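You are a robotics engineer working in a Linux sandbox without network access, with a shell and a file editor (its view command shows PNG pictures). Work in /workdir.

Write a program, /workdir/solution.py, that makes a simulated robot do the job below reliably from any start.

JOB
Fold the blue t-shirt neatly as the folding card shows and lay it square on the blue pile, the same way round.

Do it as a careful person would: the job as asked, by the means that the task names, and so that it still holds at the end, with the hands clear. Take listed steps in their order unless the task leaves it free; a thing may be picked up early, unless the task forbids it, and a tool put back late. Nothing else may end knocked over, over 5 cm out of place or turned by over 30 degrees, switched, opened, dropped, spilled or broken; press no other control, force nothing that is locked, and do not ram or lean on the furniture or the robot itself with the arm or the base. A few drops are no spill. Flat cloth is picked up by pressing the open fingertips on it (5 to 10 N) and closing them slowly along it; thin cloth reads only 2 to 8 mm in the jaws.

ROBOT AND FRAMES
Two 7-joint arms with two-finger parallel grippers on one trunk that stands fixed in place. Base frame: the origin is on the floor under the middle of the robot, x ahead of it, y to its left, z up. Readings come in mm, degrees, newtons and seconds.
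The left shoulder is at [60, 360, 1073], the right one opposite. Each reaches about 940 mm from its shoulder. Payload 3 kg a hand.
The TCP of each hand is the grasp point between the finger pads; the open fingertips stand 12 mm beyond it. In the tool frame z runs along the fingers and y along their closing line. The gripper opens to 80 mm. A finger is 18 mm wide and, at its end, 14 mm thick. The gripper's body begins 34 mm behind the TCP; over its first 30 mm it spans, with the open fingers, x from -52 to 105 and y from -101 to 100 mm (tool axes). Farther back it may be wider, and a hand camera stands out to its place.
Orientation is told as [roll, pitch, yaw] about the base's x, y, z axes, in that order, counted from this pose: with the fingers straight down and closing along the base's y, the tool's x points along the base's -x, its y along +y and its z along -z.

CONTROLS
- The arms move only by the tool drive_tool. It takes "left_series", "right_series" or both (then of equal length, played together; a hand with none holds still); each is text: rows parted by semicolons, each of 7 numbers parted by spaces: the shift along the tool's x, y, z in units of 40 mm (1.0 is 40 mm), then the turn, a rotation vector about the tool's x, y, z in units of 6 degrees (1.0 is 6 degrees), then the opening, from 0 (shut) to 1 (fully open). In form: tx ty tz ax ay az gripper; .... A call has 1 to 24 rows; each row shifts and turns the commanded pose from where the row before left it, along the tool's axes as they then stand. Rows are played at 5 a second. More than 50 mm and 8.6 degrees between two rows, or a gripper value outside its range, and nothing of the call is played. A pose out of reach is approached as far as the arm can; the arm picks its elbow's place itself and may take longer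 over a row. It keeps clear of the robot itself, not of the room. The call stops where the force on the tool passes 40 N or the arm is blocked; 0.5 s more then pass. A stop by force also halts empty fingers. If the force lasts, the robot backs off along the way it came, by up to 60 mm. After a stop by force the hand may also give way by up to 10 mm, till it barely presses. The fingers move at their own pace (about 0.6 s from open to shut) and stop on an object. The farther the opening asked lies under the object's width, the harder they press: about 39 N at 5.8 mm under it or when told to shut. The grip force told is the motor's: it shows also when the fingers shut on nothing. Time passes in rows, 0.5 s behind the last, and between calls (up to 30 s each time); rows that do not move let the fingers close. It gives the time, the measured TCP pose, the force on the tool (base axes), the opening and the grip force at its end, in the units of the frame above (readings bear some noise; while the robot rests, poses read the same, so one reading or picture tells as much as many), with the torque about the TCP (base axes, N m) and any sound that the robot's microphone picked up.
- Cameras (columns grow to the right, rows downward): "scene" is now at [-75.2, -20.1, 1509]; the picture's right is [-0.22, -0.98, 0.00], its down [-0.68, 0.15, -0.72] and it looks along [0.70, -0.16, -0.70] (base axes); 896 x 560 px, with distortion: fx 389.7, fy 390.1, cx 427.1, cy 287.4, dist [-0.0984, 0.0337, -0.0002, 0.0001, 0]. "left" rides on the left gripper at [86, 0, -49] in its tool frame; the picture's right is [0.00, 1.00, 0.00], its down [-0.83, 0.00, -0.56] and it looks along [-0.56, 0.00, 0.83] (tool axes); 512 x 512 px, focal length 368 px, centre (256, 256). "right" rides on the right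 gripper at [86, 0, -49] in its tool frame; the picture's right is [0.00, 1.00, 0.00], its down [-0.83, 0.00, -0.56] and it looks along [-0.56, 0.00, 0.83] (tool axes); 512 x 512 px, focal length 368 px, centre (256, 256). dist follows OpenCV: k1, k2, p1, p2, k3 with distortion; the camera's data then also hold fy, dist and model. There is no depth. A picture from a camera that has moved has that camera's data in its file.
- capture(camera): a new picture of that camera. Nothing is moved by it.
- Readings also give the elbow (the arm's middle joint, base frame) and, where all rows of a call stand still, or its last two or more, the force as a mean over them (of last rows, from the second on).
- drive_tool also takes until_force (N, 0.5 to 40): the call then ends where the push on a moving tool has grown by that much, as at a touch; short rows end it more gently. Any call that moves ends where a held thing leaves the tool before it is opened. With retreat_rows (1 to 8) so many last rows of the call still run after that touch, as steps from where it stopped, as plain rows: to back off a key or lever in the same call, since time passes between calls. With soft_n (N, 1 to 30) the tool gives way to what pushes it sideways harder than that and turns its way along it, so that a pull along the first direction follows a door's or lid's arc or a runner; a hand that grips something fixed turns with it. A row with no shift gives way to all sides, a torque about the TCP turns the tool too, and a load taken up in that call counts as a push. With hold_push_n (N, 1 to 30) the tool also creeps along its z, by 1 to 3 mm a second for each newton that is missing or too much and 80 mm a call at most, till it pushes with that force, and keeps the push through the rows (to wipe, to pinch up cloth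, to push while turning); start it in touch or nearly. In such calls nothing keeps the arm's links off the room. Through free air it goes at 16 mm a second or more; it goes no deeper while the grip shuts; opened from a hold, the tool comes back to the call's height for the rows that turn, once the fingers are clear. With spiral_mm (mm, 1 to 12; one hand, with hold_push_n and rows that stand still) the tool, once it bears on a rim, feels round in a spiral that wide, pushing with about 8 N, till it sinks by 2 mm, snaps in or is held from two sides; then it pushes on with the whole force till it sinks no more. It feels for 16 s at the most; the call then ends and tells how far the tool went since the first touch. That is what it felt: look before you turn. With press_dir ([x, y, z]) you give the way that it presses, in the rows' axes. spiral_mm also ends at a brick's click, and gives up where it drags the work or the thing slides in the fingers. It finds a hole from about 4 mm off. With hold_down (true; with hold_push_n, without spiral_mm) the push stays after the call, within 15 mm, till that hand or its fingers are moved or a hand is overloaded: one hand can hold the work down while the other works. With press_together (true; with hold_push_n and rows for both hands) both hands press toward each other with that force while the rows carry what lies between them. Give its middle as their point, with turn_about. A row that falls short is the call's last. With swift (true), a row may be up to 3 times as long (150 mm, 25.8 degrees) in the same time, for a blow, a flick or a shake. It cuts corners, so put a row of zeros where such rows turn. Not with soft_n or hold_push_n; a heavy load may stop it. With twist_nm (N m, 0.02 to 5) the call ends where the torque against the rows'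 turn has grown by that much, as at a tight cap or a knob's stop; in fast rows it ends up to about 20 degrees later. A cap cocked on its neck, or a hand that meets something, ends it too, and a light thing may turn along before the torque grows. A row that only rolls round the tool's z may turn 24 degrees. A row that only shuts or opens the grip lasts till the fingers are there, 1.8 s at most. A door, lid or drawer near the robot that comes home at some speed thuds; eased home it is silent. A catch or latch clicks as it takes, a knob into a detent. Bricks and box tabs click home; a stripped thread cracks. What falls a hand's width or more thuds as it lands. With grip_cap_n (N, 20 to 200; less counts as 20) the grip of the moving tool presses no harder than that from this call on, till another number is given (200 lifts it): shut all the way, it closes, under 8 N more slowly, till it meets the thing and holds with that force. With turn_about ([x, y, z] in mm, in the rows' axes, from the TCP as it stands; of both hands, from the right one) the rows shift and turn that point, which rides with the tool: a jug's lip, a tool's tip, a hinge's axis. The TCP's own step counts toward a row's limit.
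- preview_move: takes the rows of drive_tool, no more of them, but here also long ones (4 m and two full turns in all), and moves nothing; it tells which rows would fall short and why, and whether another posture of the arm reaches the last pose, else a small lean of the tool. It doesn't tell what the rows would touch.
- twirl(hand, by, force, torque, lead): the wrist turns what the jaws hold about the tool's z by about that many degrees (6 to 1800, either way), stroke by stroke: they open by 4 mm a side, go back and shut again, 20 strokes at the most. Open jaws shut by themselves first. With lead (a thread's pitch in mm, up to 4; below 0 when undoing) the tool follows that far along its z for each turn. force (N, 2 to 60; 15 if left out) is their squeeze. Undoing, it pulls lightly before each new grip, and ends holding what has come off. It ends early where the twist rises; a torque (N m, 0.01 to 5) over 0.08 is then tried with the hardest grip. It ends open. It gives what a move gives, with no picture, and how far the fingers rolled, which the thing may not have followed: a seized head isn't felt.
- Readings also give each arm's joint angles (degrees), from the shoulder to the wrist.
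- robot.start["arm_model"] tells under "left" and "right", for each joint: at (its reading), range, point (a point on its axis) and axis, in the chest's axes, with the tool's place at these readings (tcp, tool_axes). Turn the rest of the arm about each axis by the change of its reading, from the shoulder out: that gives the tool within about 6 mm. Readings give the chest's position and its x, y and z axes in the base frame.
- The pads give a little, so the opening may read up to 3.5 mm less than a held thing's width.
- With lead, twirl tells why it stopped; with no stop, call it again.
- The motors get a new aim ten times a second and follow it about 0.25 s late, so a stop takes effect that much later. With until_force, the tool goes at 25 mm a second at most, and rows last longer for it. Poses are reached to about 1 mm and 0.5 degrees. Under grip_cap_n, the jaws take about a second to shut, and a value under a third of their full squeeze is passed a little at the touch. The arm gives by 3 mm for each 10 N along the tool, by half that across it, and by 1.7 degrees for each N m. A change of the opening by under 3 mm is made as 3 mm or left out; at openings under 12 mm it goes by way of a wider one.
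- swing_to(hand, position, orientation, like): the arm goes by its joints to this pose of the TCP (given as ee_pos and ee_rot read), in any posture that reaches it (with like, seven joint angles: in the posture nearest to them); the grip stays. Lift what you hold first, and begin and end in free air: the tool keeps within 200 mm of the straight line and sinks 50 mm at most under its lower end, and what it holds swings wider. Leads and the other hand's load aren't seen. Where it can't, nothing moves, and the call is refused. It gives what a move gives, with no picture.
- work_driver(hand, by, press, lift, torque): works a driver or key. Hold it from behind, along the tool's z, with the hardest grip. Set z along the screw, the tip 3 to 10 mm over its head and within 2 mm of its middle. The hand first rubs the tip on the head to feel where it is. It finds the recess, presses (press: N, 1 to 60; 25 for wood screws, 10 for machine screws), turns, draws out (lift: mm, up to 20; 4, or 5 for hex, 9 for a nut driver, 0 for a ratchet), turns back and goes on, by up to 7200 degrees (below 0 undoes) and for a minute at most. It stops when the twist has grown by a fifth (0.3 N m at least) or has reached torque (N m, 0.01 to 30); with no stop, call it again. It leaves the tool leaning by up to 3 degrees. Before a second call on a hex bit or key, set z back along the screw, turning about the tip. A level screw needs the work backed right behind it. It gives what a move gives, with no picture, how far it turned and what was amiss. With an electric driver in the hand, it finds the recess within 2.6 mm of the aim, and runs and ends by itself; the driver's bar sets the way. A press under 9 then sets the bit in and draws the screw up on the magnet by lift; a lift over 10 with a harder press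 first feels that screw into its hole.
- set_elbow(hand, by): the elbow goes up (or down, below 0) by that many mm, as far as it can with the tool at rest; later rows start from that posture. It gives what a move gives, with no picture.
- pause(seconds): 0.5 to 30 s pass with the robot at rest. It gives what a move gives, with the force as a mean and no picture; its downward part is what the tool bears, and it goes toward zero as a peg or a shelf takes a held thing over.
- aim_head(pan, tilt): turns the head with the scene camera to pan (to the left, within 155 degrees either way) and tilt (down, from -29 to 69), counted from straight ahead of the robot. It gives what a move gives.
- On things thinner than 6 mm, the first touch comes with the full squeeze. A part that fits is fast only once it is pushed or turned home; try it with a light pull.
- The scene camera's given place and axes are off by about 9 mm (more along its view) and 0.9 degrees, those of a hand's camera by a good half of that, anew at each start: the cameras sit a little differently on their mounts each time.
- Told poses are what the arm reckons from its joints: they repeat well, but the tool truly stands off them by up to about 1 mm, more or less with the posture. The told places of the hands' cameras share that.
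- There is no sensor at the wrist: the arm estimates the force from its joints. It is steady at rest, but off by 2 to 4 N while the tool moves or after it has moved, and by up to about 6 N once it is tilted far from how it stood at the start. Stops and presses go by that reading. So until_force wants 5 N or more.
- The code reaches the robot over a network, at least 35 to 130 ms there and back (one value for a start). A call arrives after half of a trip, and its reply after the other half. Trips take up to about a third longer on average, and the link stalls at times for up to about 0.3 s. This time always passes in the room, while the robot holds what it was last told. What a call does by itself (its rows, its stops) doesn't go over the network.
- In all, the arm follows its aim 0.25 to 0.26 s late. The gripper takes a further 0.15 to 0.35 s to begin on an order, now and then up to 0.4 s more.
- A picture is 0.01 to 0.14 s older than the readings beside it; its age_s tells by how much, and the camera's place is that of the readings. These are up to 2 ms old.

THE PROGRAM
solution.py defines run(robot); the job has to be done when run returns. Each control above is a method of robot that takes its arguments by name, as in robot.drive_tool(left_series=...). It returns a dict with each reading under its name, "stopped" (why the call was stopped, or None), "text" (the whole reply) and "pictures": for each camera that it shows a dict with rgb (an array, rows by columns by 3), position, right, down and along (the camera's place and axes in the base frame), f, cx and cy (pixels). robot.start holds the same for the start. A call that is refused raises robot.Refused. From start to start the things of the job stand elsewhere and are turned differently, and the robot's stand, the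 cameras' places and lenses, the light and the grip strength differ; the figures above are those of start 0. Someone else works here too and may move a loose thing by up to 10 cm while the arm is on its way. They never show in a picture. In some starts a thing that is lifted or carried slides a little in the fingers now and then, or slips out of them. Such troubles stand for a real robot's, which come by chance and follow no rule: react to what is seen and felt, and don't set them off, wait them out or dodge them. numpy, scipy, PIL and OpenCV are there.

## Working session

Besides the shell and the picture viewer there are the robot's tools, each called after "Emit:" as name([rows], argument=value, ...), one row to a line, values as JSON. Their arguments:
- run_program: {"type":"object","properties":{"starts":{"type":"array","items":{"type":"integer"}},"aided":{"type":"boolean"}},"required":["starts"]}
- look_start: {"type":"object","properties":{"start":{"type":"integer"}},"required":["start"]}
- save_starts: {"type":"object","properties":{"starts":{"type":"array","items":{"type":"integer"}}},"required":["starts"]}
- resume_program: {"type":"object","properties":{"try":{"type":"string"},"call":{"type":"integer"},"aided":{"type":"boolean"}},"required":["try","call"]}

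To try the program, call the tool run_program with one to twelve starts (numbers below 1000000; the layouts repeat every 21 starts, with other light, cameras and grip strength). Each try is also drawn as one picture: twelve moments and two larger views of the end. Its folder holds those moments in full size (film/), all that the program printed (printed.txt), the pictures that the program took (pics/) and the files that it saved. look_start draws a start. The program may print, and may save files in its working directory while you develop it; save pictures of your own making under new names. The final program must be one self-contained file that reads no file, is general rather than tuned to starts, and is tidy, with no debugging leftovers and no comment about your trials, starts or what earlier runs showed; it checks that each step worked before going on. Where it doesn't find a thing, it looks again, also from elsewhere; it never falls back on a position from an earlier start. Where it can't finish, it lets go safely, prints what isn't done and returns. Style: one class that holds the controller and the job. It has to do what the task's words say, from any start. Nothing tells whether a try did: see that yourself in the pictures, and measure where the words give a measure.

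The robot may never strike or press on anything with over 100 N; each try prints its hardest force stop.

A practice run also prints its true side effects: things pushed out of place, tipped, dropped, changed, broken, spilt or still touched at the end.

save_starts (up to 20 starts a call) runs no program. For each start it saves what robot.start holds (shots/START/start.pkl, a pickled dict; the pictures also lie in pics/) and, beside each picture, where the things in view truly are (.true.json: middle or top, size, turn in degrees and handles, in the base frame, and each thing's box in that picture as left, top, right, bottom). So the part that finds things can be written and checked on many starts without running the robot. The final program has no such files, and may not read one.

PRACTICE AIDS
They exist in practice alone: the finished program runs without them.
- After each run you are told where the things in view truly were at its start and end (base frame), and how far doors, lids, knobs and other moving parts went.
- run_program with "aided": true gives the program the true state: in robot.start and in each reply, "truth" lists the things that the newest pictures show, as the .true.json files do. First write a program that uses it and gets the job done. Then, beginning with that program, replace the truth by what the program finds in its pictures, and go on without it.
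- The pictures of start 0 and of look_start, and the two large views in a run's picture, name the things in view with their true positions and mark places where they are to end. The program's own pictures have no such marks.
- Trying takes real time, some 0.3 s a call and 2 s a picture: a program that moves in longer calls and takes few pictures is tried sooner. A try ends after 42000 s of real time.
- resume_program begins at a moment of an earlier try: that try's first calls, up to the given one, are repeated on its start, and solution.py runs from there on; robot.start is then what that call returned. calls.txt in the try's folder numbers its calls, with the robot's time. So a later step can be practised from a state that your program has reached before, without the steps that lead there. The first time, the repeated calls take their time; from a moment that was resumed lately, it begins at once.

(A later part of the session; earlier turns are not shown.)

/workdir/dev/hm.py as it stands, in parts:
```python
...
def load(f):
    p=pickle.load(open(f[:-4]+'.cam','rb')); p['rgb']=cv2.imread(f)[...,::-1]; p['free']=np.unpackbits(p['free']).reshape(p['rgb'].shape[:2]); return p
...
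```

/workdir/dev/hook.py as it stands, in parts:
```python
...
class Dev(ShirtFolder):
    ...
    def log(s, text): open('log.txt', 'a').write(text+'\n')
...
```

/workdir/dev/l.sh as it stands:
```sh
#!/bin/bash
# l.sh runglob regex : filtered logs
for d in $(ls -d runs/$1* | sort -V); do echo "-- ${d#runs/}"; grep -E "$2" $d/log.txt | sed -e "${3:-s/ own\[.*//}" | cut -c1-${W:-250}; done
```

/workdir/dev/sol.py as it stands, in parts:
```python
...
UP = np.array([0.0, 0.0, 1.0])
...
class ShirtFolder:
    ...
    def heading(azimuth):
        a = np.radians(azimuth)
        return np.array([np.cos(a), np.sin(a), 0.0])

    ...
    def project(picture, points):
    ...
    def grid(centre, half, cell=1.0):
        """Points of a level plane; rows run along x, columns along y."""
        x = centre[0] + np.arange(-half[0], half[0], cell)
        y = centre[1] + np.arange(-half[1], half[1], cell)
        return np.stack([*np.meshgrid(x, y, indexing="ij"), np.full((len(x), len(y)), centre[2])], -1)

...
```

Emit:
run_program(starts=[12,13,14,15,16,17,18,19,20,21,22,23], aided=true)

```text
start 12: the program ran to its end; ended at 186 s after 122 calls; force stops 0; side effects: none; picture: runs/030_start12/film.png
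truly, at the start (base frame, mm): blue t-shirt middle [719.0, -277.0, 755.0], its own corners (two of the hem, then the upper outer ends) [[798.0, -8.0, 755.0], [769.0, -19.0, 742.0], [831.0, -172.0, 771.0], [586.0, -307.0, 751.0]], the middle of its top edge [739.0, -429.0, 747.0], 32% lying open
truly, at the end (base frame, mm): blue t-shirt middle [687.0, -793.0, 794.0], its own corners (two of the hem, then the upper outer ends) [[800.0, -704.0, 781.0], [824.0, -855.0, 782.0], [768.0, -796.0, 784.0], [774.0, -768.0, 796.0]], the middle of its top edge [881.0, -796.0, 781.0], 29% lying open; folded blue t-shirt middle [722.0, -780.0, 769.0], turned -88.0 degrees; folded blue t-shirt middle [727.0, -782.0, 749.0], turned -90.0 degrees

start 13: the program ran to its end; ended at 170 s after 122 calls; force stops 0; side effects: none; picture: runs/030_start13/film.png
truly, at the start (base frame, mm): blue t-shirt middle [755.0, -174.0, 755.0], its own corners (two of the hem, then the upper outer ends) [[794.0, 104.0, 755.0], [767.0, 89.0, 742.0], [851.0, -54.0, 771.0], [627.0, -223.0, 751.0]], the middle of its top edge [796.0, -321.0, 747.0], 31% lying open
truly, at the end (base frame, mm): blue t-shirt middle [720.0, -687.0, 792.0], its own corners (two of the hem, then the upper outer ends) [[837.0, -594.0, 796.0], [860.0, -747.0, 787.0], [837.0, -712.0, 792.0], [795.0, -688.0, 794.0]], the middle of its top edge [882.0, -657.0, 781.0], 28% lying open; folded blue t-shirt middle [761.0, -685.0, 769.0], turned -87.0 degrees; folded blue t-shirt middle [766.0, -686.0, 749.0], turned -88.0 degrees

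start 14: the program ran to its end; ended at 192 s after 130 calls; force stops 0; side effects: none; picture: runs/030_start14/film.png
truly, at the start (base frame, mm): blue t-shirt middle [722.0, -174.0, 755.0], its own corners (two of the hem, then the upper outer ends) [[793.0, 97.0, 755.0], [764.0, 86.0, 742.0], [831.0, -66.0, 771.0], [589.0, -208.0, 751.0]], the middle of its top edge [746.0, -325.0, 747.0], 32% lying open
truly, at the end (base frame, mm): blue t-shirt middle [730.0, -661.0, 791.0], its own corners (two of the hem, then the upper outer ends) [[877.0, -566.0, 787.0], [866.0, -754.0, 790.0], [842.0, -694.0, 788.0], [806.0, -665.0, 792.0]], the middle of its top edge [907.0, -643.0, 781.0], 29% lying open; folded blue t-shirt middle [760.0, -655.0, 769.0], turned -90.0 degrees; folded blue t-shirt middle [766.0, -659.0, 749.0], turned -91.0 degrees

start 15: the program ran to its end; ended at 176 s after 122 calls; force stops 1, the hardest at 40 N; side effects: none; picture: runs/030_start15/film.png
truly, at the start (base frame, mm): blue t-shirt middle [710.0, -250.0, 755.0], its own corners (two of the hem, then the upper outer ends) [[774.0, 23.0, 755.0], [746.0, 11.0, 742.0], [816.0, -139.0, 771.0], [578.0, -287.0, 751.0]], the middle of its top edge [738.0, -401.0, 747.0], 32% lying open
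truly, at the end (base frame, mm): blue t-shirt middle [664.0, -706.0, 791.0], its own corners (two of the hem, then the upper outer ends) [[782.0, -627.0, 785.0], [814.0, -792.0, 785.0], [766.0, -743.0, 784.0], [747.0, -702.0, 800.0]], the middle of its top edge [843.0, -683.0, 781.0], 29% lying open; folded blue t-shirt middle [714.0, -704.0, 769.0], turned -88.0 degrees; folded blue t-shirt middle [719.0, -707.0, 749.0], turned -89.0 degrees

start 16: the program ran to its end; ended at 187 s after 139 calls; force stops 1, the hardest at 40 N; side effects: none; picture: runs/030_start16/film.png
truly, at the start (base frame, mm): blue t-shirt middle [762.0, -154.0, 755.0], its own corners (two of the hem, then the upper outer ends) [[792.0, 125.0, 755.0], [765.0, 109.0, 742.0], [854.0, -31.0, 771.0], [636.0, -207.0, 751.0]], the middle of its top edge [809.0, -300.0, 747.0], 32% lying open; folded blue t-shirt middle [764.0, -671.0, 769.0], turned -87.0 degrees
truly, at the end (base frame, mm): blue t-shirt middle [732.0, -674.0, 792.0], its own corners (two of the hem, then the upper outer ends) [[822.0, -603.0, 786.0], [881.0, -766.0, 784.0], [856.0, -684.0, 789.0], [808.0, -680.0, 791.0]], the middle of its top edge [895.0, -640.0, 781.0], 28% lying open; folded blue t-shirt middle [777.0, -664.0, 769.0], turned -86.0 degrees; folded blue t-shirt middle [782.0, -663.0, 749.0], turned -87.0 degrees

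start 17: the program ran to its end; ended at 194 s after 132 calls; force stops 0; side effects: none; picture: runs/030_start17/film.png
truly, at the start (base frame, mm): blue t-shirt middle [734.0, -141.0, 755.0], its own corners (two of the hem, then the upper outer ends) [[799.0, 133.0, 755.0], [771.0, 120.0, 742.0], [841.0, -30.0, 771.0], [602.0, -177.0, 751.0]], the middle of its top edge [761.0, -291.0, 747.0], 32% lying open
truly, at the end (base frame, mm): blue t-shirt middle [755.0, -678.0, 793.0], its own corners (two of the hem, then the upper outer ends) [[907.0, -636.0, 785.0], [891.0, -756.0, 786.0], [844.0, -714.0, 789.0], [838.0, -684.0, 808.0]], the middle of its top edge [935.0, -685.0, 781.0], 27% lying open; folded blue t-shirt middle [804.0, -682.0, 769.0], turned -99.0 degrees; folded blue t-shirt middle [809.0, -692.0, 749.0], turned -100.0 degrees

start 18: the program ran to its end; ended at 187 s after 123 calls; force stops 0; side effects: none; picture: runs/030_start18/film.png
truly, at the start (base frame, mm): blue t-shirt middle [682.0, -246.0, 755.0], its own corners (two of the hem, then the upper outer ends) [[780.0, 17.0, 755.0], [750.0, 8.0, 742.0], [801.0, -149.0, 771.0], [546.0, -266.0, 751.0]], the middle of its top edge [690.0, -399.0, 747.0], 32% lying open
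truly, at the end (base frame, mm): blue t-shirt middle [714.0, -734.0, 794.0], its own corners (two of the hem, then the upper outer ends) [[865.0, -679.0, 786.0], [833.0, -784.0, 797.0], [814.0, -751.0, 785.0], [782.0, -729.0, 807.0]], the middle of its top edge [889.0, -724.0, 781.0], 28% lying open; folded blue t-shirt middle [757.0, -727.0, 769.0], turned -95.0 degrees; folded blue t-shirt middle [762.0, -737.0, 749.0], turned -96.0 degrees

start 19: the program ran to its end; ended at 196 s after 130 calls; force stops 0; side effects: none; picture: runs/030_start19/film.png
truly, at the start (base frame, mm): blue t-shirt middle [765.0, -148.0, 755.0], its own corners (two of the hem, then the upper outer ends) [[811.0, 129.0, 755.0], [783.0, 114.0, 742.0], [863.0, -30.0, 771.0], [636.0, -194.0, 751.0]], the middle of its top edge [802.0, -296.0, 747.0], 31% lying open
truly, at the end (base frame, mm): blue t-shirt middle [724.0, -707.0, 789.0], its own corners (two of the hem, then the upper outer ends) [[851.0, -651.0, 796.0], [872.0, -794.0, 789.0], [822.0, -734.0, 784.0], [805.0, -709.0, 803.0]], the middle of its top edge [900.0, -685.0, 781.0], 27% lying open; folded blue t-shirt middle [787.0, -698.0, 769.0], turned -85.0 degrees; folded blue t-shirt middle [791.0, -695.0, 749.0], turned -86.0 degrees

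start 20: the program ran to its end; ended at 183 s after 122 calls; force stops 0; side effects: none; picture: runs/030_start20/film.png
truly, at the start (base frame, mm): blue t-shirt middle [678.0, -240.0, 755.0], its own corners (two of the hem, then the upper outer ends) [[778.0, 22.0, 755.0], [748.0, 14.0, 742.0], [798.0, -144.0, 771.0], [543.0, -259.0, 751.0]], the middle of its top edge [686.0, -393.0, 747.0], 32% lying open
truly, at the end (base frame, mm): blue t-shirt middle [661.0, -715.0, 791.0], its own corners (two of the hem, then the upper outer ends) [[797.0, -640.0, 786.0], [807.0, -779.0, 784.0], [732.0, -746.0, 797.0], [747.0, -674.0, 791.0]], the middle of its top edge [837.0, -706.0, 781.0], 29% lying open; folded blue t-shirt middle [714.0, -707.0, 769.0], turned -88.0 degrees; folded blue t-shirt middle [719.0, -709.0, 749.0], turned -89.0 degrees

start 21: the program ran to its end; ended at 184 s after 122 calls; force stops 0; side effects: none; picture: runs/030_start21/film.png
truly, at the start (base frame, mm): blue t-shirt middle [755.0, -169.0, 755.0], its own corners (two of the hem, then the upper outer ends) [[814.0, 105.0, 755.0], [786.0, 92.0, 742.0], [859.0, -56.0, 771.0], [624.0, -208.0, 751.0]], the middle of its top edge [786.0, -319.0, 747.0], 32% lying open
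truly, at the end (base frame, mm): blue t-shirt middle [735.0, -714.0, 793.0], its own corners (two of the hem, then the upper outer ends) [[846.0, -643.0, 797.0], [870.0, -760.0, 786.0], [843.0, -729.0, 785.0], [809.0, -706.0, 799.0]], the middle of its top edge [918.0, -697.0, 781.0], 28% lying open; folded blue t-shirt middle [769.0, -703.0, 769.0], turned -85.0 degrees; folded blue t-shirt middle [774.0, -701.0, 749.0], turned -86.0 degrees

start 22: the program ran to its end; ended at 183 s after 130 calls; force stops 0; side effects: none; picture: runs/030_start22/film.png
truly, at the start (base frame, mm): blue t-shirt middle [750.0, -190.0, 755.0], its own corners (two of the hem, then the upper outer ends) [[829.0, 80.0, 755.0], [800.0, 69.0, 742.0], [863.0, -84.0, 771.0], [617.0, -219.0, 751.0]], the middle of its top edge [770.0, -341.0, 747.0], 32% lying open
truly, at the end (base frame, mm): blue t-shirt middle [726.0, -673.0, 792.0], its own corners (two of the hem, then the upper outer ends) [[858.0, -593.0, 781.0], [833.0, -747.0, 791.0], [837.0, -700.0, 788.0], [800.0, -690.0, 786.0]], the middle of its top edge [902.0, -647.0, 781.0], 29% lying open; folded blue t-shirt middle [772.0, -670.0, 769.0], turned -90.0 degrees; folded blue t-shirt middle [779.0, -675.0, 749.0], turned -92.0 degrees

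start 23: the program ran to its end; ended at 177 s after 122 calls; force stops 0; side effects: none; picture: runs/030_start23/film.png
truly, at the start (base frame, mm): blue t-shirt middle [661.0, -207.0, 755.0], its own corners (two of the hem, then the upper outer ends) [[732.0, 64.0, 755.0], [703.0, 53.0, 742.0], [770.0, -99.0, 771.0], [528.0, -241.0, 751.0]], the middle of its top edge [685.0, -358.0, 747.0], 32% lying open
truly, at the end (base frame, mm): blue t-shirt middle [671.0, -717.0, 792.0], its own corners (two of the hem, then the upper outer ends) [[798.0, -647.0, 791.0], [806.0, -799.0, 785.0], [763.0, -780.0, 801.0], [755.0, -696.0, 788.0]], the middle of its top edge [851.0, -699.0, 781.0], 29% lying open; folded blue t-shirt middle [714.0, -718.0, 769.0], turned -89.0 degrees; folded blue t-shirt middle [719.0, -720.0, 749.0], turned -90.0 degrees
```

```bash
cd /workdir; cat dev/hm.py; python dev/hm.py 030
```

```text
"""height map of the top of the stack from the last pair of right-camera views: hm.py batch [tag]"""
import sys,glob,pickle,cv2,re,numpy as np
exec(open('dev/sol.py').read())
def load(f):
    p=pickle.load(open(f[:-4]+'.cam','rb')); p['rgb']=cv2.imread(f)[...,::-1]; p['free']=np.unpackbits(p['free']).reshape(p['rgb'].shape[:2]); return p
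s=ShirtFolder.__new__(ShirtFolder); tiles=[]
tag=sys.argv[2] if len(sys.argv)>2 else 'returnpile'
for d in sorted(glob.glob('runs/%s_start*'%sys.argv[1]),key=lambda d:int(d.split('start')[1])):
    fs=sorted(glob.glob(d+'/v/*_%s_right.jpg'%tag))
    if len(fs)<2: continue
    n=int(fs[1].split('/')[-1][:3]); st=pickle.load(open([f for f in sorted(glob.glob(d+'/state*.pkl')) if int(f[-7:-4])<=n][-1],'rb'))
    l=[l for l in open(d+'/log.txt') if '== lay_on_pile' in l][0]
    pc=[np.array(eval(m)) for m in re.findall(r'folded blue (\[.*?\])',l)]; yaw=[float(m) for m in re.findall(r'folded blue \[.*?\]/(\S+)',l)]
    k=int(np.argmax([p[2] for p in pc])); pc=pc[k]; yaw=yaw[k]+90
    P=[load(fs[1]),load(fs[0])]; c=np.array([pc[0],pc[1],800.])
    plane=s.grid(c,(220,190),1.0); zs=np.arange(765,835,2.); cost=[]
    for z in zs:
        plane[...,2]=z; v=[]
        for p in P:
            g=cv2.remap(np.log(p['rgb'].sum(2,dtype=np.float32)+30),s.project(p,plane),None,cv2.INTER_LINEAR); g=cv2.GaussianBlur(g,(0,0),.9); g-=cv2.GaussianBlur(g,(0,0),4); v.append(g/np.sqrt(cv2.GaussianBlur(g*g,(0,0),5)+1e-6))
        cost.append(cv2.GaussianBlur(v[0]*v[1],(0,0),8))
    cost=np.array(cost); H=zs[cost.argmax(0)]; q=cost.max(0)
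    plane[...,2]=798; px=s.project(P[0],plane); im=cv2.remap(np.ascontiguousarray(P[0]['rgb'][...,::-1]),px,None,cv2.INTER_LINEAR); m=cv2.remap(s.blue(P[0]),px,None,cv2.INTER_LINEAR)>0
    ok=(cv2.erode(m.astype(np.uint8),np.ones((21,21)))>0)&(q>.3)
    col=cv2.applyColorMap(np.clip((H-779)*6,0,255).astype(np.uint8),cv2.COLORMAP_JET)*ok[...,None]
    r=cv2.boxPoints(((190,220),(286,372),-yaw)).astype(np.int32); cv2.polylines(im,[r],True,(0,255,255),1)
    t=np.ascontiguousarray(np.vstack([im[::-1,::-1],col[::-1,::-1]]).astype(np.uint8))
    top=int(re.search(r'top(\d+)',l).group(1))
    o=s.outlines(P[:1],np.array([pc[0],pc[1],798.]),(250,220),least=50000)[0]; u=np.array([[np.cos(np.radians(yaw)),np.sin(np.radians(yaw))],[-np.sin(np.radians(yaw)),np.cos(np.radians(yaw))]]); o=(o-pc[:2])@u.T
    txt='%s med %.0f p98 %.0f top %d'%(d.split('start')[1],np.median(H[ok])-779,np.percentile(H[ok],98)-779,top-779) if ok.any() else d
    print(txt,'x %.0f..%.0f y %.0f..%.0f'%(o[:,0].min(),o[:,0].max(),o[:,1].min(),o[:,1].max()),'box',[(np.array(b[:2])-pc[:2]).tolist() for b in eval(re.search(r'box(\S+)',l).group(1))],'neck',(np.array(eval(re.search(r'neck(\S+)',l).group(1)))-pc).tolist())
    cv2.putText(t,txt,(5,455),0,.6,(255,255,255),2); tiles.append(cv2.resize(t,None,fx=.75,fy=.75,interpolation=cv2.INTER_AREA))
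while len(tiles)%6: tiles.append(tiles[0]*0)
cv2.imwrite('pics/a.jpg',np.vstack([np.hstack(tiles[i:i+6]) for i in range(0,len(tiles),6)]))
12 med 22 p98 42 top 45 x -201..171 y -162..132 box [[178, -111], [91, 151], [-212, 60], [-155, -179]] neck [158, 20, 12]
13 med 22 p98 34 top 48 x -206..162 y -143..157 box [[166, -99], [56, 174], [-217, 69], [-146, -176]] neck [114, 51, 12]
14 med 22 p98 36 top 38 x -201..165 y -161..148 box [[153, -121], [72, 180], [-218, 72], [-155, -175]] neck [141, 46, 12]
15 med 22 p98 48 top 38 x -218..162 y -146..166 box [[159, -98], [40, 189], [-232, 74], [-159, -181]] neck [123, 46, 12]
16 med 20 p98 36 top 41 x -220..163 y -149..149 box [[166, -108], [55, 168], [-231, 65], [-159, -176]] neck [111, 47, 12]
17 med 24 p98 40 top 43 x -211..160 y -137..138 box [[150, -102], [77, 165], [-227, 60], [-164, -175]] neck [122, 51, 12]
18 med 26 p98 40 top 43 x -211..162 y -156..140 box [[151, -130], [79, 152], [-218, 88], [-165, -174]] neck [127, 38, 12]
19 med 22 p98 36 top 38 x -210..163 y -147..142 box [[132, -102], [69, 159], [-235, 72], [-182, -185]] neck [110, 30, 12]
20 med 22 p98 36 top 40 x -215..163 y -154..152 box [[143, -123], [66, 167], [-230, 80], [-172, -183]] neck [121, 22, 12]
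21 med 18 p98 38 top 48 x -200..165 y -149..136 box [[169, -121], [85, 159], [-205, 71], [-145, -181]] neck [147, 26, 12]
22 med 22 p98 34 top 38 x -213..161 y -144..156 box [[141, -112], [65, 179], [-229, 78], [-172, -171]] neck [123, 49, 12]
23 med 22 p98 36 top 42 x -221..163 y -142..159 box [[152, -103], [84, 174], [-223, 90], [-165, -162]] neck [135, 36, 12]
```

View /workdir/pics/a.jpg

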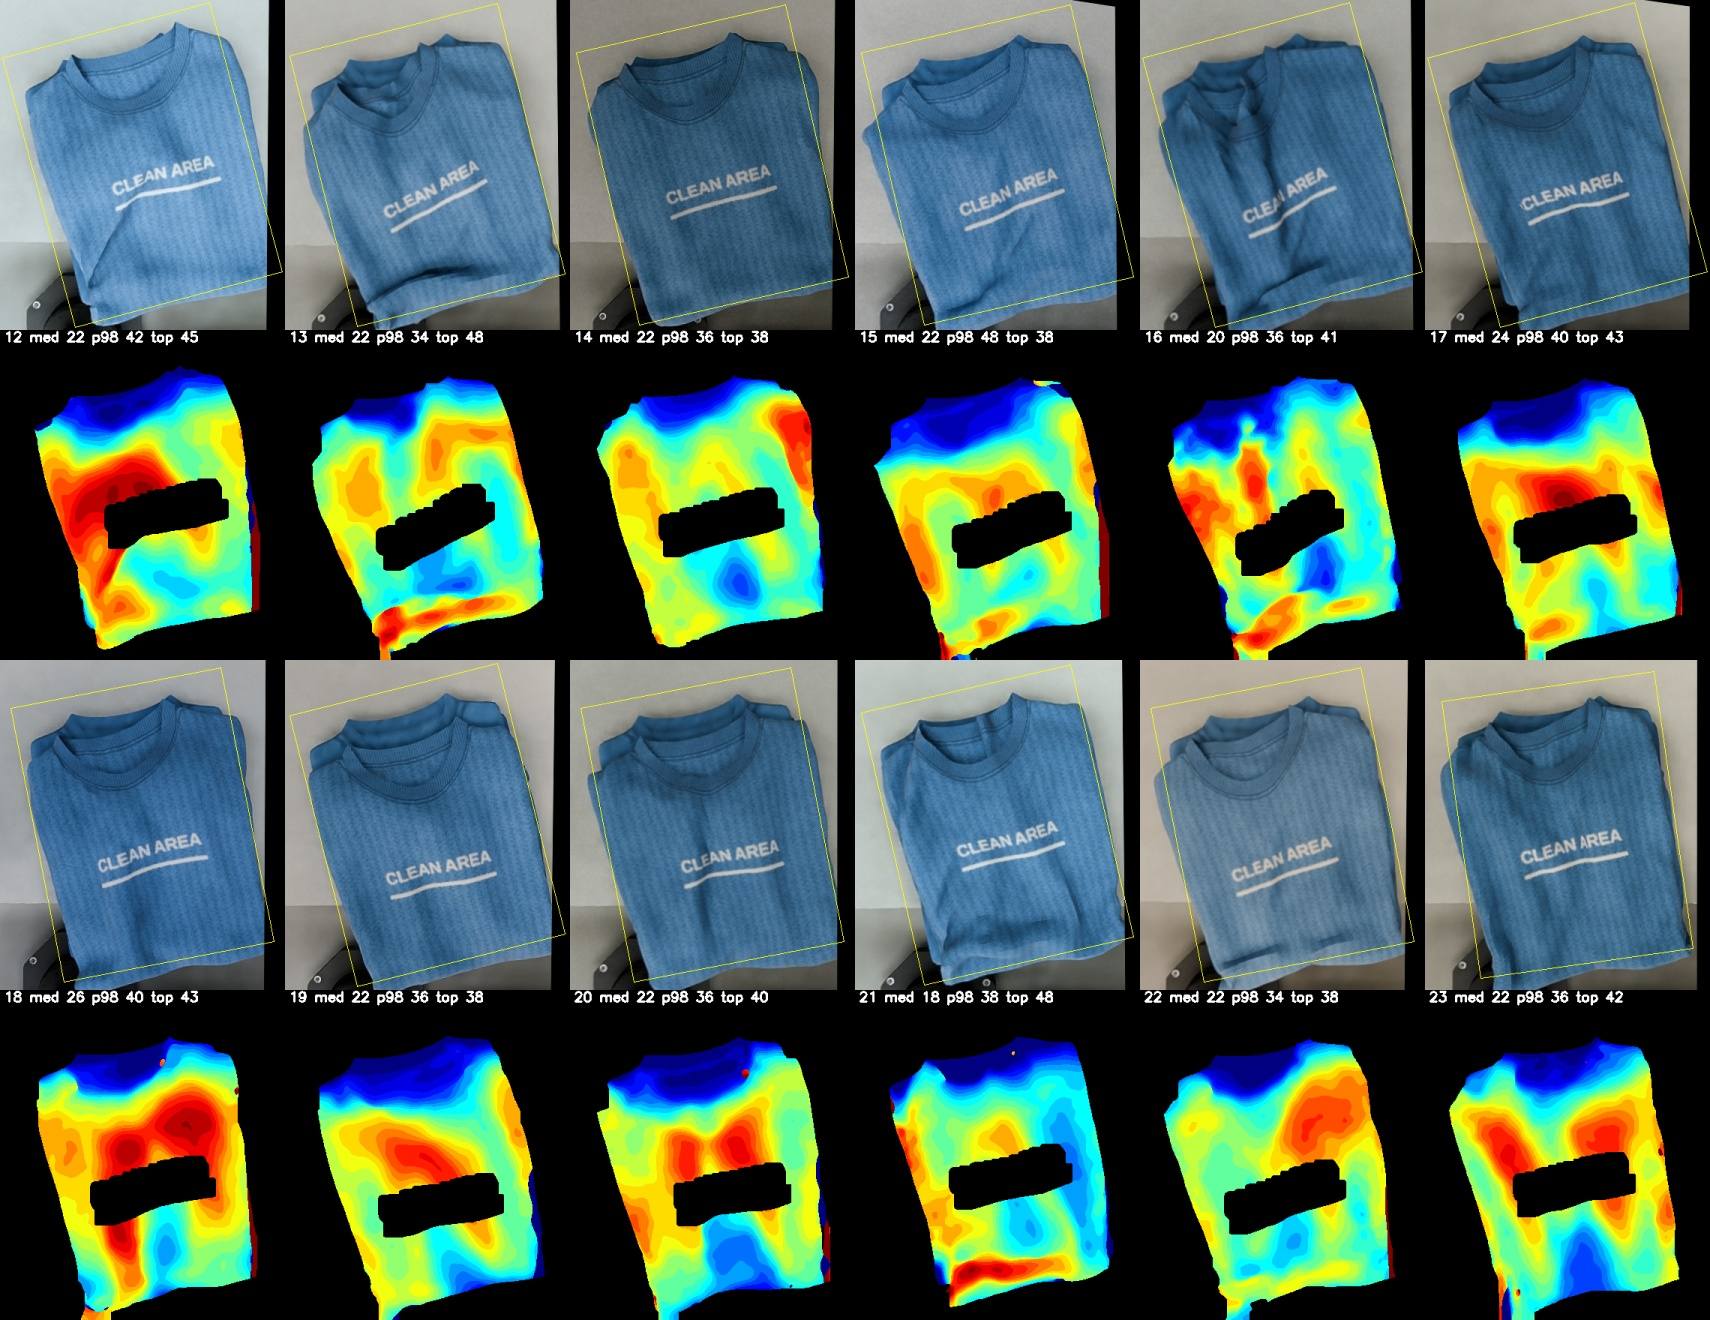

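```bash
cd /workdir; python - <<'E'
import json,glob
j=json.load(open(glob.glob('/workdir/shots/0/pics/*scene*.true.json')[0]))
print(json.dumps(j)[:2500])
E
W=330 dev/l.sh 030_start1[39] "dragged t|== fetch|found|carried|== lay|== return|pushed|== final" 's/ J\[.*\] own/ own/; s/own\[.*neck/neck/; s/L\[.*w[0-9.]* R/R/'
```

```text
{"time_s": 0.0, "things": [{"name": "blue t-shirt", "centre": [755.0, -169.0, 755.0], "corners": [[801.0, -419.0, 760.0], [802.0, 121.0, 744.0], [608.0, 72.0, 756.0], [726.0, -424.0, 751.0]], "top_z": 796.0, "own_corners": [[814.0, 105.0, 755.0], [786.0, 92.0, 742.0], [859.0, -56.0, 771.0], [624.0, -208.0, 751.0]], "lies_open": 0.32, "neck": [786.0, -319.0, 747.0], "box": [309, 245, 497, 328]}]}
-- 030_start13
   found (([796.1, 101.2]), ([ 624.7, -201.9]), 17.137785058713884)
   found {'left': (600.5, 283.0), 'right': (612.5, -329.0)}
   found (([796.5,  24.9]), ([630.5,  25.1]), -0.05073967463151086, 270.0, 34.00281006682432)
80 dragged t107.3 R[672,-239,787] w79.1 neck[751,307,742] o0.27 top791 F[0,-6,13] folded blue [683,-250,767]/-76.0 folded blue [688,-254,749]/-79.0 @05:58
85 == fetch_pile t111.7 R[657,-177,1113] w79.9 neck[751,307,742] o0.27 top791 box[[861,295,753],[583,313,748],[589,7,760],[848,-2,767]] F[0,0,1] folded blue [682,-250,769]/-76.0 folded blue [687,-254,749]/-79.0 @05:58
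   found ((([ 756.2, -687.4]), 2.6630005836486816, 350.8997187794065, 282.2994624659665), (([ 680.3, -254.4]), 14.178072929382324, 355.1677267460098, 283.5544962474556))
102 carried t141.5 R[789,-320,1177] w7.4 neck[721,-215,887] o0.07 top1200 @06:14
105 == lay_on_pile t149.1 R[509,-391,927] w23.7 neck[796,-199,781] o0.28 top827 box[[848,-349,780],[738,-76,778],[465,-181,804],[536,-426,797]] F[0,0,-1] folded blue [682,-250,769]/-76.0 folded blue [687,-254,749]/-79.0 @06:19
   found (([806.5,  19.2]), ([638.5,  18.7]), 0.18362294982677993, 272.0, 35.95215793376982)
113 pushed t162.4 R[748,-534,756] w79.8 neck[882,-657,781] o0.28 top827 F[1,2,0] folded blue [761,-685,769]/-87.0 folded blue [766,-686,749]/-88.0 folding card[1083,-814,879]/-88.0 @06:22
118 == return_pile t166.5 R[742,-625,1113] w79.8 neck[882,-657,781] o0.28 top827 box[[904,-815,780],[848,-525,779],[553,-584,798],[583,-829,797]] F[0,0,-1] folded blue [761,-685,769]/-87.0 folded blue [766,-686,749]/-88.0 @06:23
   found (([ 740.8, -683.4]), 3.5214531421661377, 359.0899403700822, 290.20486489464724)
122 == final t169.6 R[458,-684,932] w79.8 neck[882,-657,781] o0.28 top827 box[[904,-815,780],[848,-525,779],[553,-584,798],[583,-829,797]] F[-1,1,-1] folded blue [761,-685,769]/-87.0 folded blue [766,-686,749]/-88.0 @06:23
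-- 030_start19
   found (([811.5, 125.2]), ([ 634. , -173.4]), 15.944332698233492)
   found {'left': (599.0, 273.8052716833829), 'right': (616.0, -324.1947283166171)}
   found (([796.,  35.]), ([637. ,  38.6]), -1.2798352674869757, 263.0, 35.58785730278218)
80 dragged t125.7 R[674,-238,788] w79.2 neck[751,324,742] o0.27 top792 F[0,-6,13] folded blue [683,-246,767]/-76.0 folded blue [688,-251,749]/-78.0 @06:06
85 == fetch_pile t129.4 R[658,-177,1113] w80.0 neck[751,324,742] o0.27 top792 box[[843,13,777],[860,326,746],[602,333,761],[598,15,768]] F[0,0,0] folded blue [683,-246,769]/-76.0 folded blue [688,-251,749]/-78.0 @06:06
   found ((([ 769.5, -701.2]), 3.814074993133545, 352.0851227150599, 280.57718638743427), (([ 681.7, -249.9]), 14.31675910949707, 356.00092320310273, 284.28396870481214))
102 carried t158.7 R[788,-314,1176] w9.2 neck[782,-188,884] o0.07 top1202 @06:23
105 == lay_on_pile t166.3 R[510,-385,927] w24.0 neck[792,-217,781] o0.28 top817 box[[814,-349,795],[751,-88,793],[447,-175,769],[500,-432,765]] F[1,0,0] folded blue [682,-247,769]/-76.0 folded blue [686,-251,749]/-78.0 @06:27
   found (([803.,  28.]), ([641. ,  32.9]), -1.7437658916410248, 266.0, 36.58035042693306)
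113 pushed t179.9 R[758,-551,757] w80.0 neck[884,-691,781] o0.28 top816 F[0,0,1] folded blue [770,-701,769]/-86.0 folded blue [775,-700,749]/-87.0 folding card[1079,-675,879]/-89.0 @06:28
121 pushed t188.4 R[582,-716,756] w80.0 neck[900,-685,781] o0.27 top816 F[-1,1,1] folded blue [791,-695,749]/-86.0 folded blue [787,-698,769]/-85.0 @06:29
126 == return_pile t192.9 R[754,-643,1112] w80.0 neck[900,-685,781] o0.27 top816 box[[902,-818,795],[879,-552,793],[568,-589,768],[580,-851,763]] F[-1,1,0] folded blue [787,-698,769]/-85.0 folded blue [791,-695,749]/-86.0 folding card[1079,-675,879]/-89.0 @06:29
   found (([ 765.8, -701.9]), 4.573921203613281, 363.279360268348, 285.04929706076643)
130 == final t196.3 R[484,-702,932] w80.0 neck[900,-685,781] o0.27 top816 box[[902,-818,795],[879,-552,793],[568,-589,768],[580,-851,763]] F[1,0,1] folded blue [787,-698,769]/-85.0 folded blue [791,-695,749]/-86.0 @06:29
```

```bash
cd /workdir; grep -l "folded" shots/*/pics/*.true.json | head -3; python - <<'E'
import json,glob
for f in glob.glob('/workdir/shots/*/pics/*.true.json'):
    j=json.load(open(f))
    t=[t for t in j['things'] if 'folded' in t['name']]
    if t: print(f,json.dumps(t)[:900]); break
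E
cat > dev/t3.py <<'E'
import sys,glob,pickle,cv2,re,numpy as np
exec(open('dev/sol.py').read())
def load(f):
    p=pickle.load(open(f[:-4]+'.cam','rb')); p['rgb']=cv2.imread(f)[...,::-1]; p['free']=np.unpackbits(p['free']).reshape(p['rgb'].shape[:2]); return p
s=ShirtFolder.__new__(ShirtFolder); tiles=[]
for k in (13,19,21):
    d='runs/030_start%d'%k
    l=[l for l in open(d+'/log.txt') if '== fetch_pile' in l][0]
    pc=[np.array(eval(m)) for m in re.findall(r'folded blue (\[.*?\])',l)]; yaw=[float(m) for m in re.findall(r'folded blue \[.*?\]/(\S+)',l)]
    kk=int(np.argmax([p[2] for p in pc])); pc=pc[kk]; yaw=yaw[kk]+90
    for f,z in ((sorted(glob.glob(d+'/v/*_fetchpile_right.jpg'))[-1],772),(sorted(glob.glob(d+'/v/*_returnpile_right.jpg'))[1],785)):
        p=load(f); g=s.grid((0,0,z),(250,190)); R=np.array([s.heading(yaw),s.heading(yaw+90),UP]); g=g@R+(pc[0],pc[1],0)
        px=s.project(p,g); im=cv2.remap(np.ascontiguousarray(p['rgb'][...,::-1]),px,None,cv2.INTER_LINEAR)
        cv2.rectangle(im,(190-143,250-186),(190+143,250+186),(0,255,255),1); tiles.append(im[::-1,::-1])
cv2.imwrite('pics/a.jpg',np.vstack([np.hstack(tiles[0::2]),np.hstack(tiles[1::2])]))
E
python dev/t3.py
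```

```text
shots/10/pics/000_left.true.json
shots/10/pics/000_right.true.json
shots/10/pics/000_scene.true.json
/workdir/shots/10/pics/000_scene.true.json [{"name": "folded blue t-shirt", "centre": [710.0, -654.0, 769.0], "size": [286.0, 372.0, 20.0], "yaw": -89.0, "tilt": 0, "foot_top_z": [760.0, 779.0], "box": [544, 203, 720, 310]}, {"name": "folded blue t-shirt", "centre": [716.0, -662.0, 749.0], "size": [286.0, 372.0, 20.0], "yaw": -91.0, "tilt": 0, "foot_top_z": [736.0, 762.0], "box": [547, 227, 719, 317]}]
```

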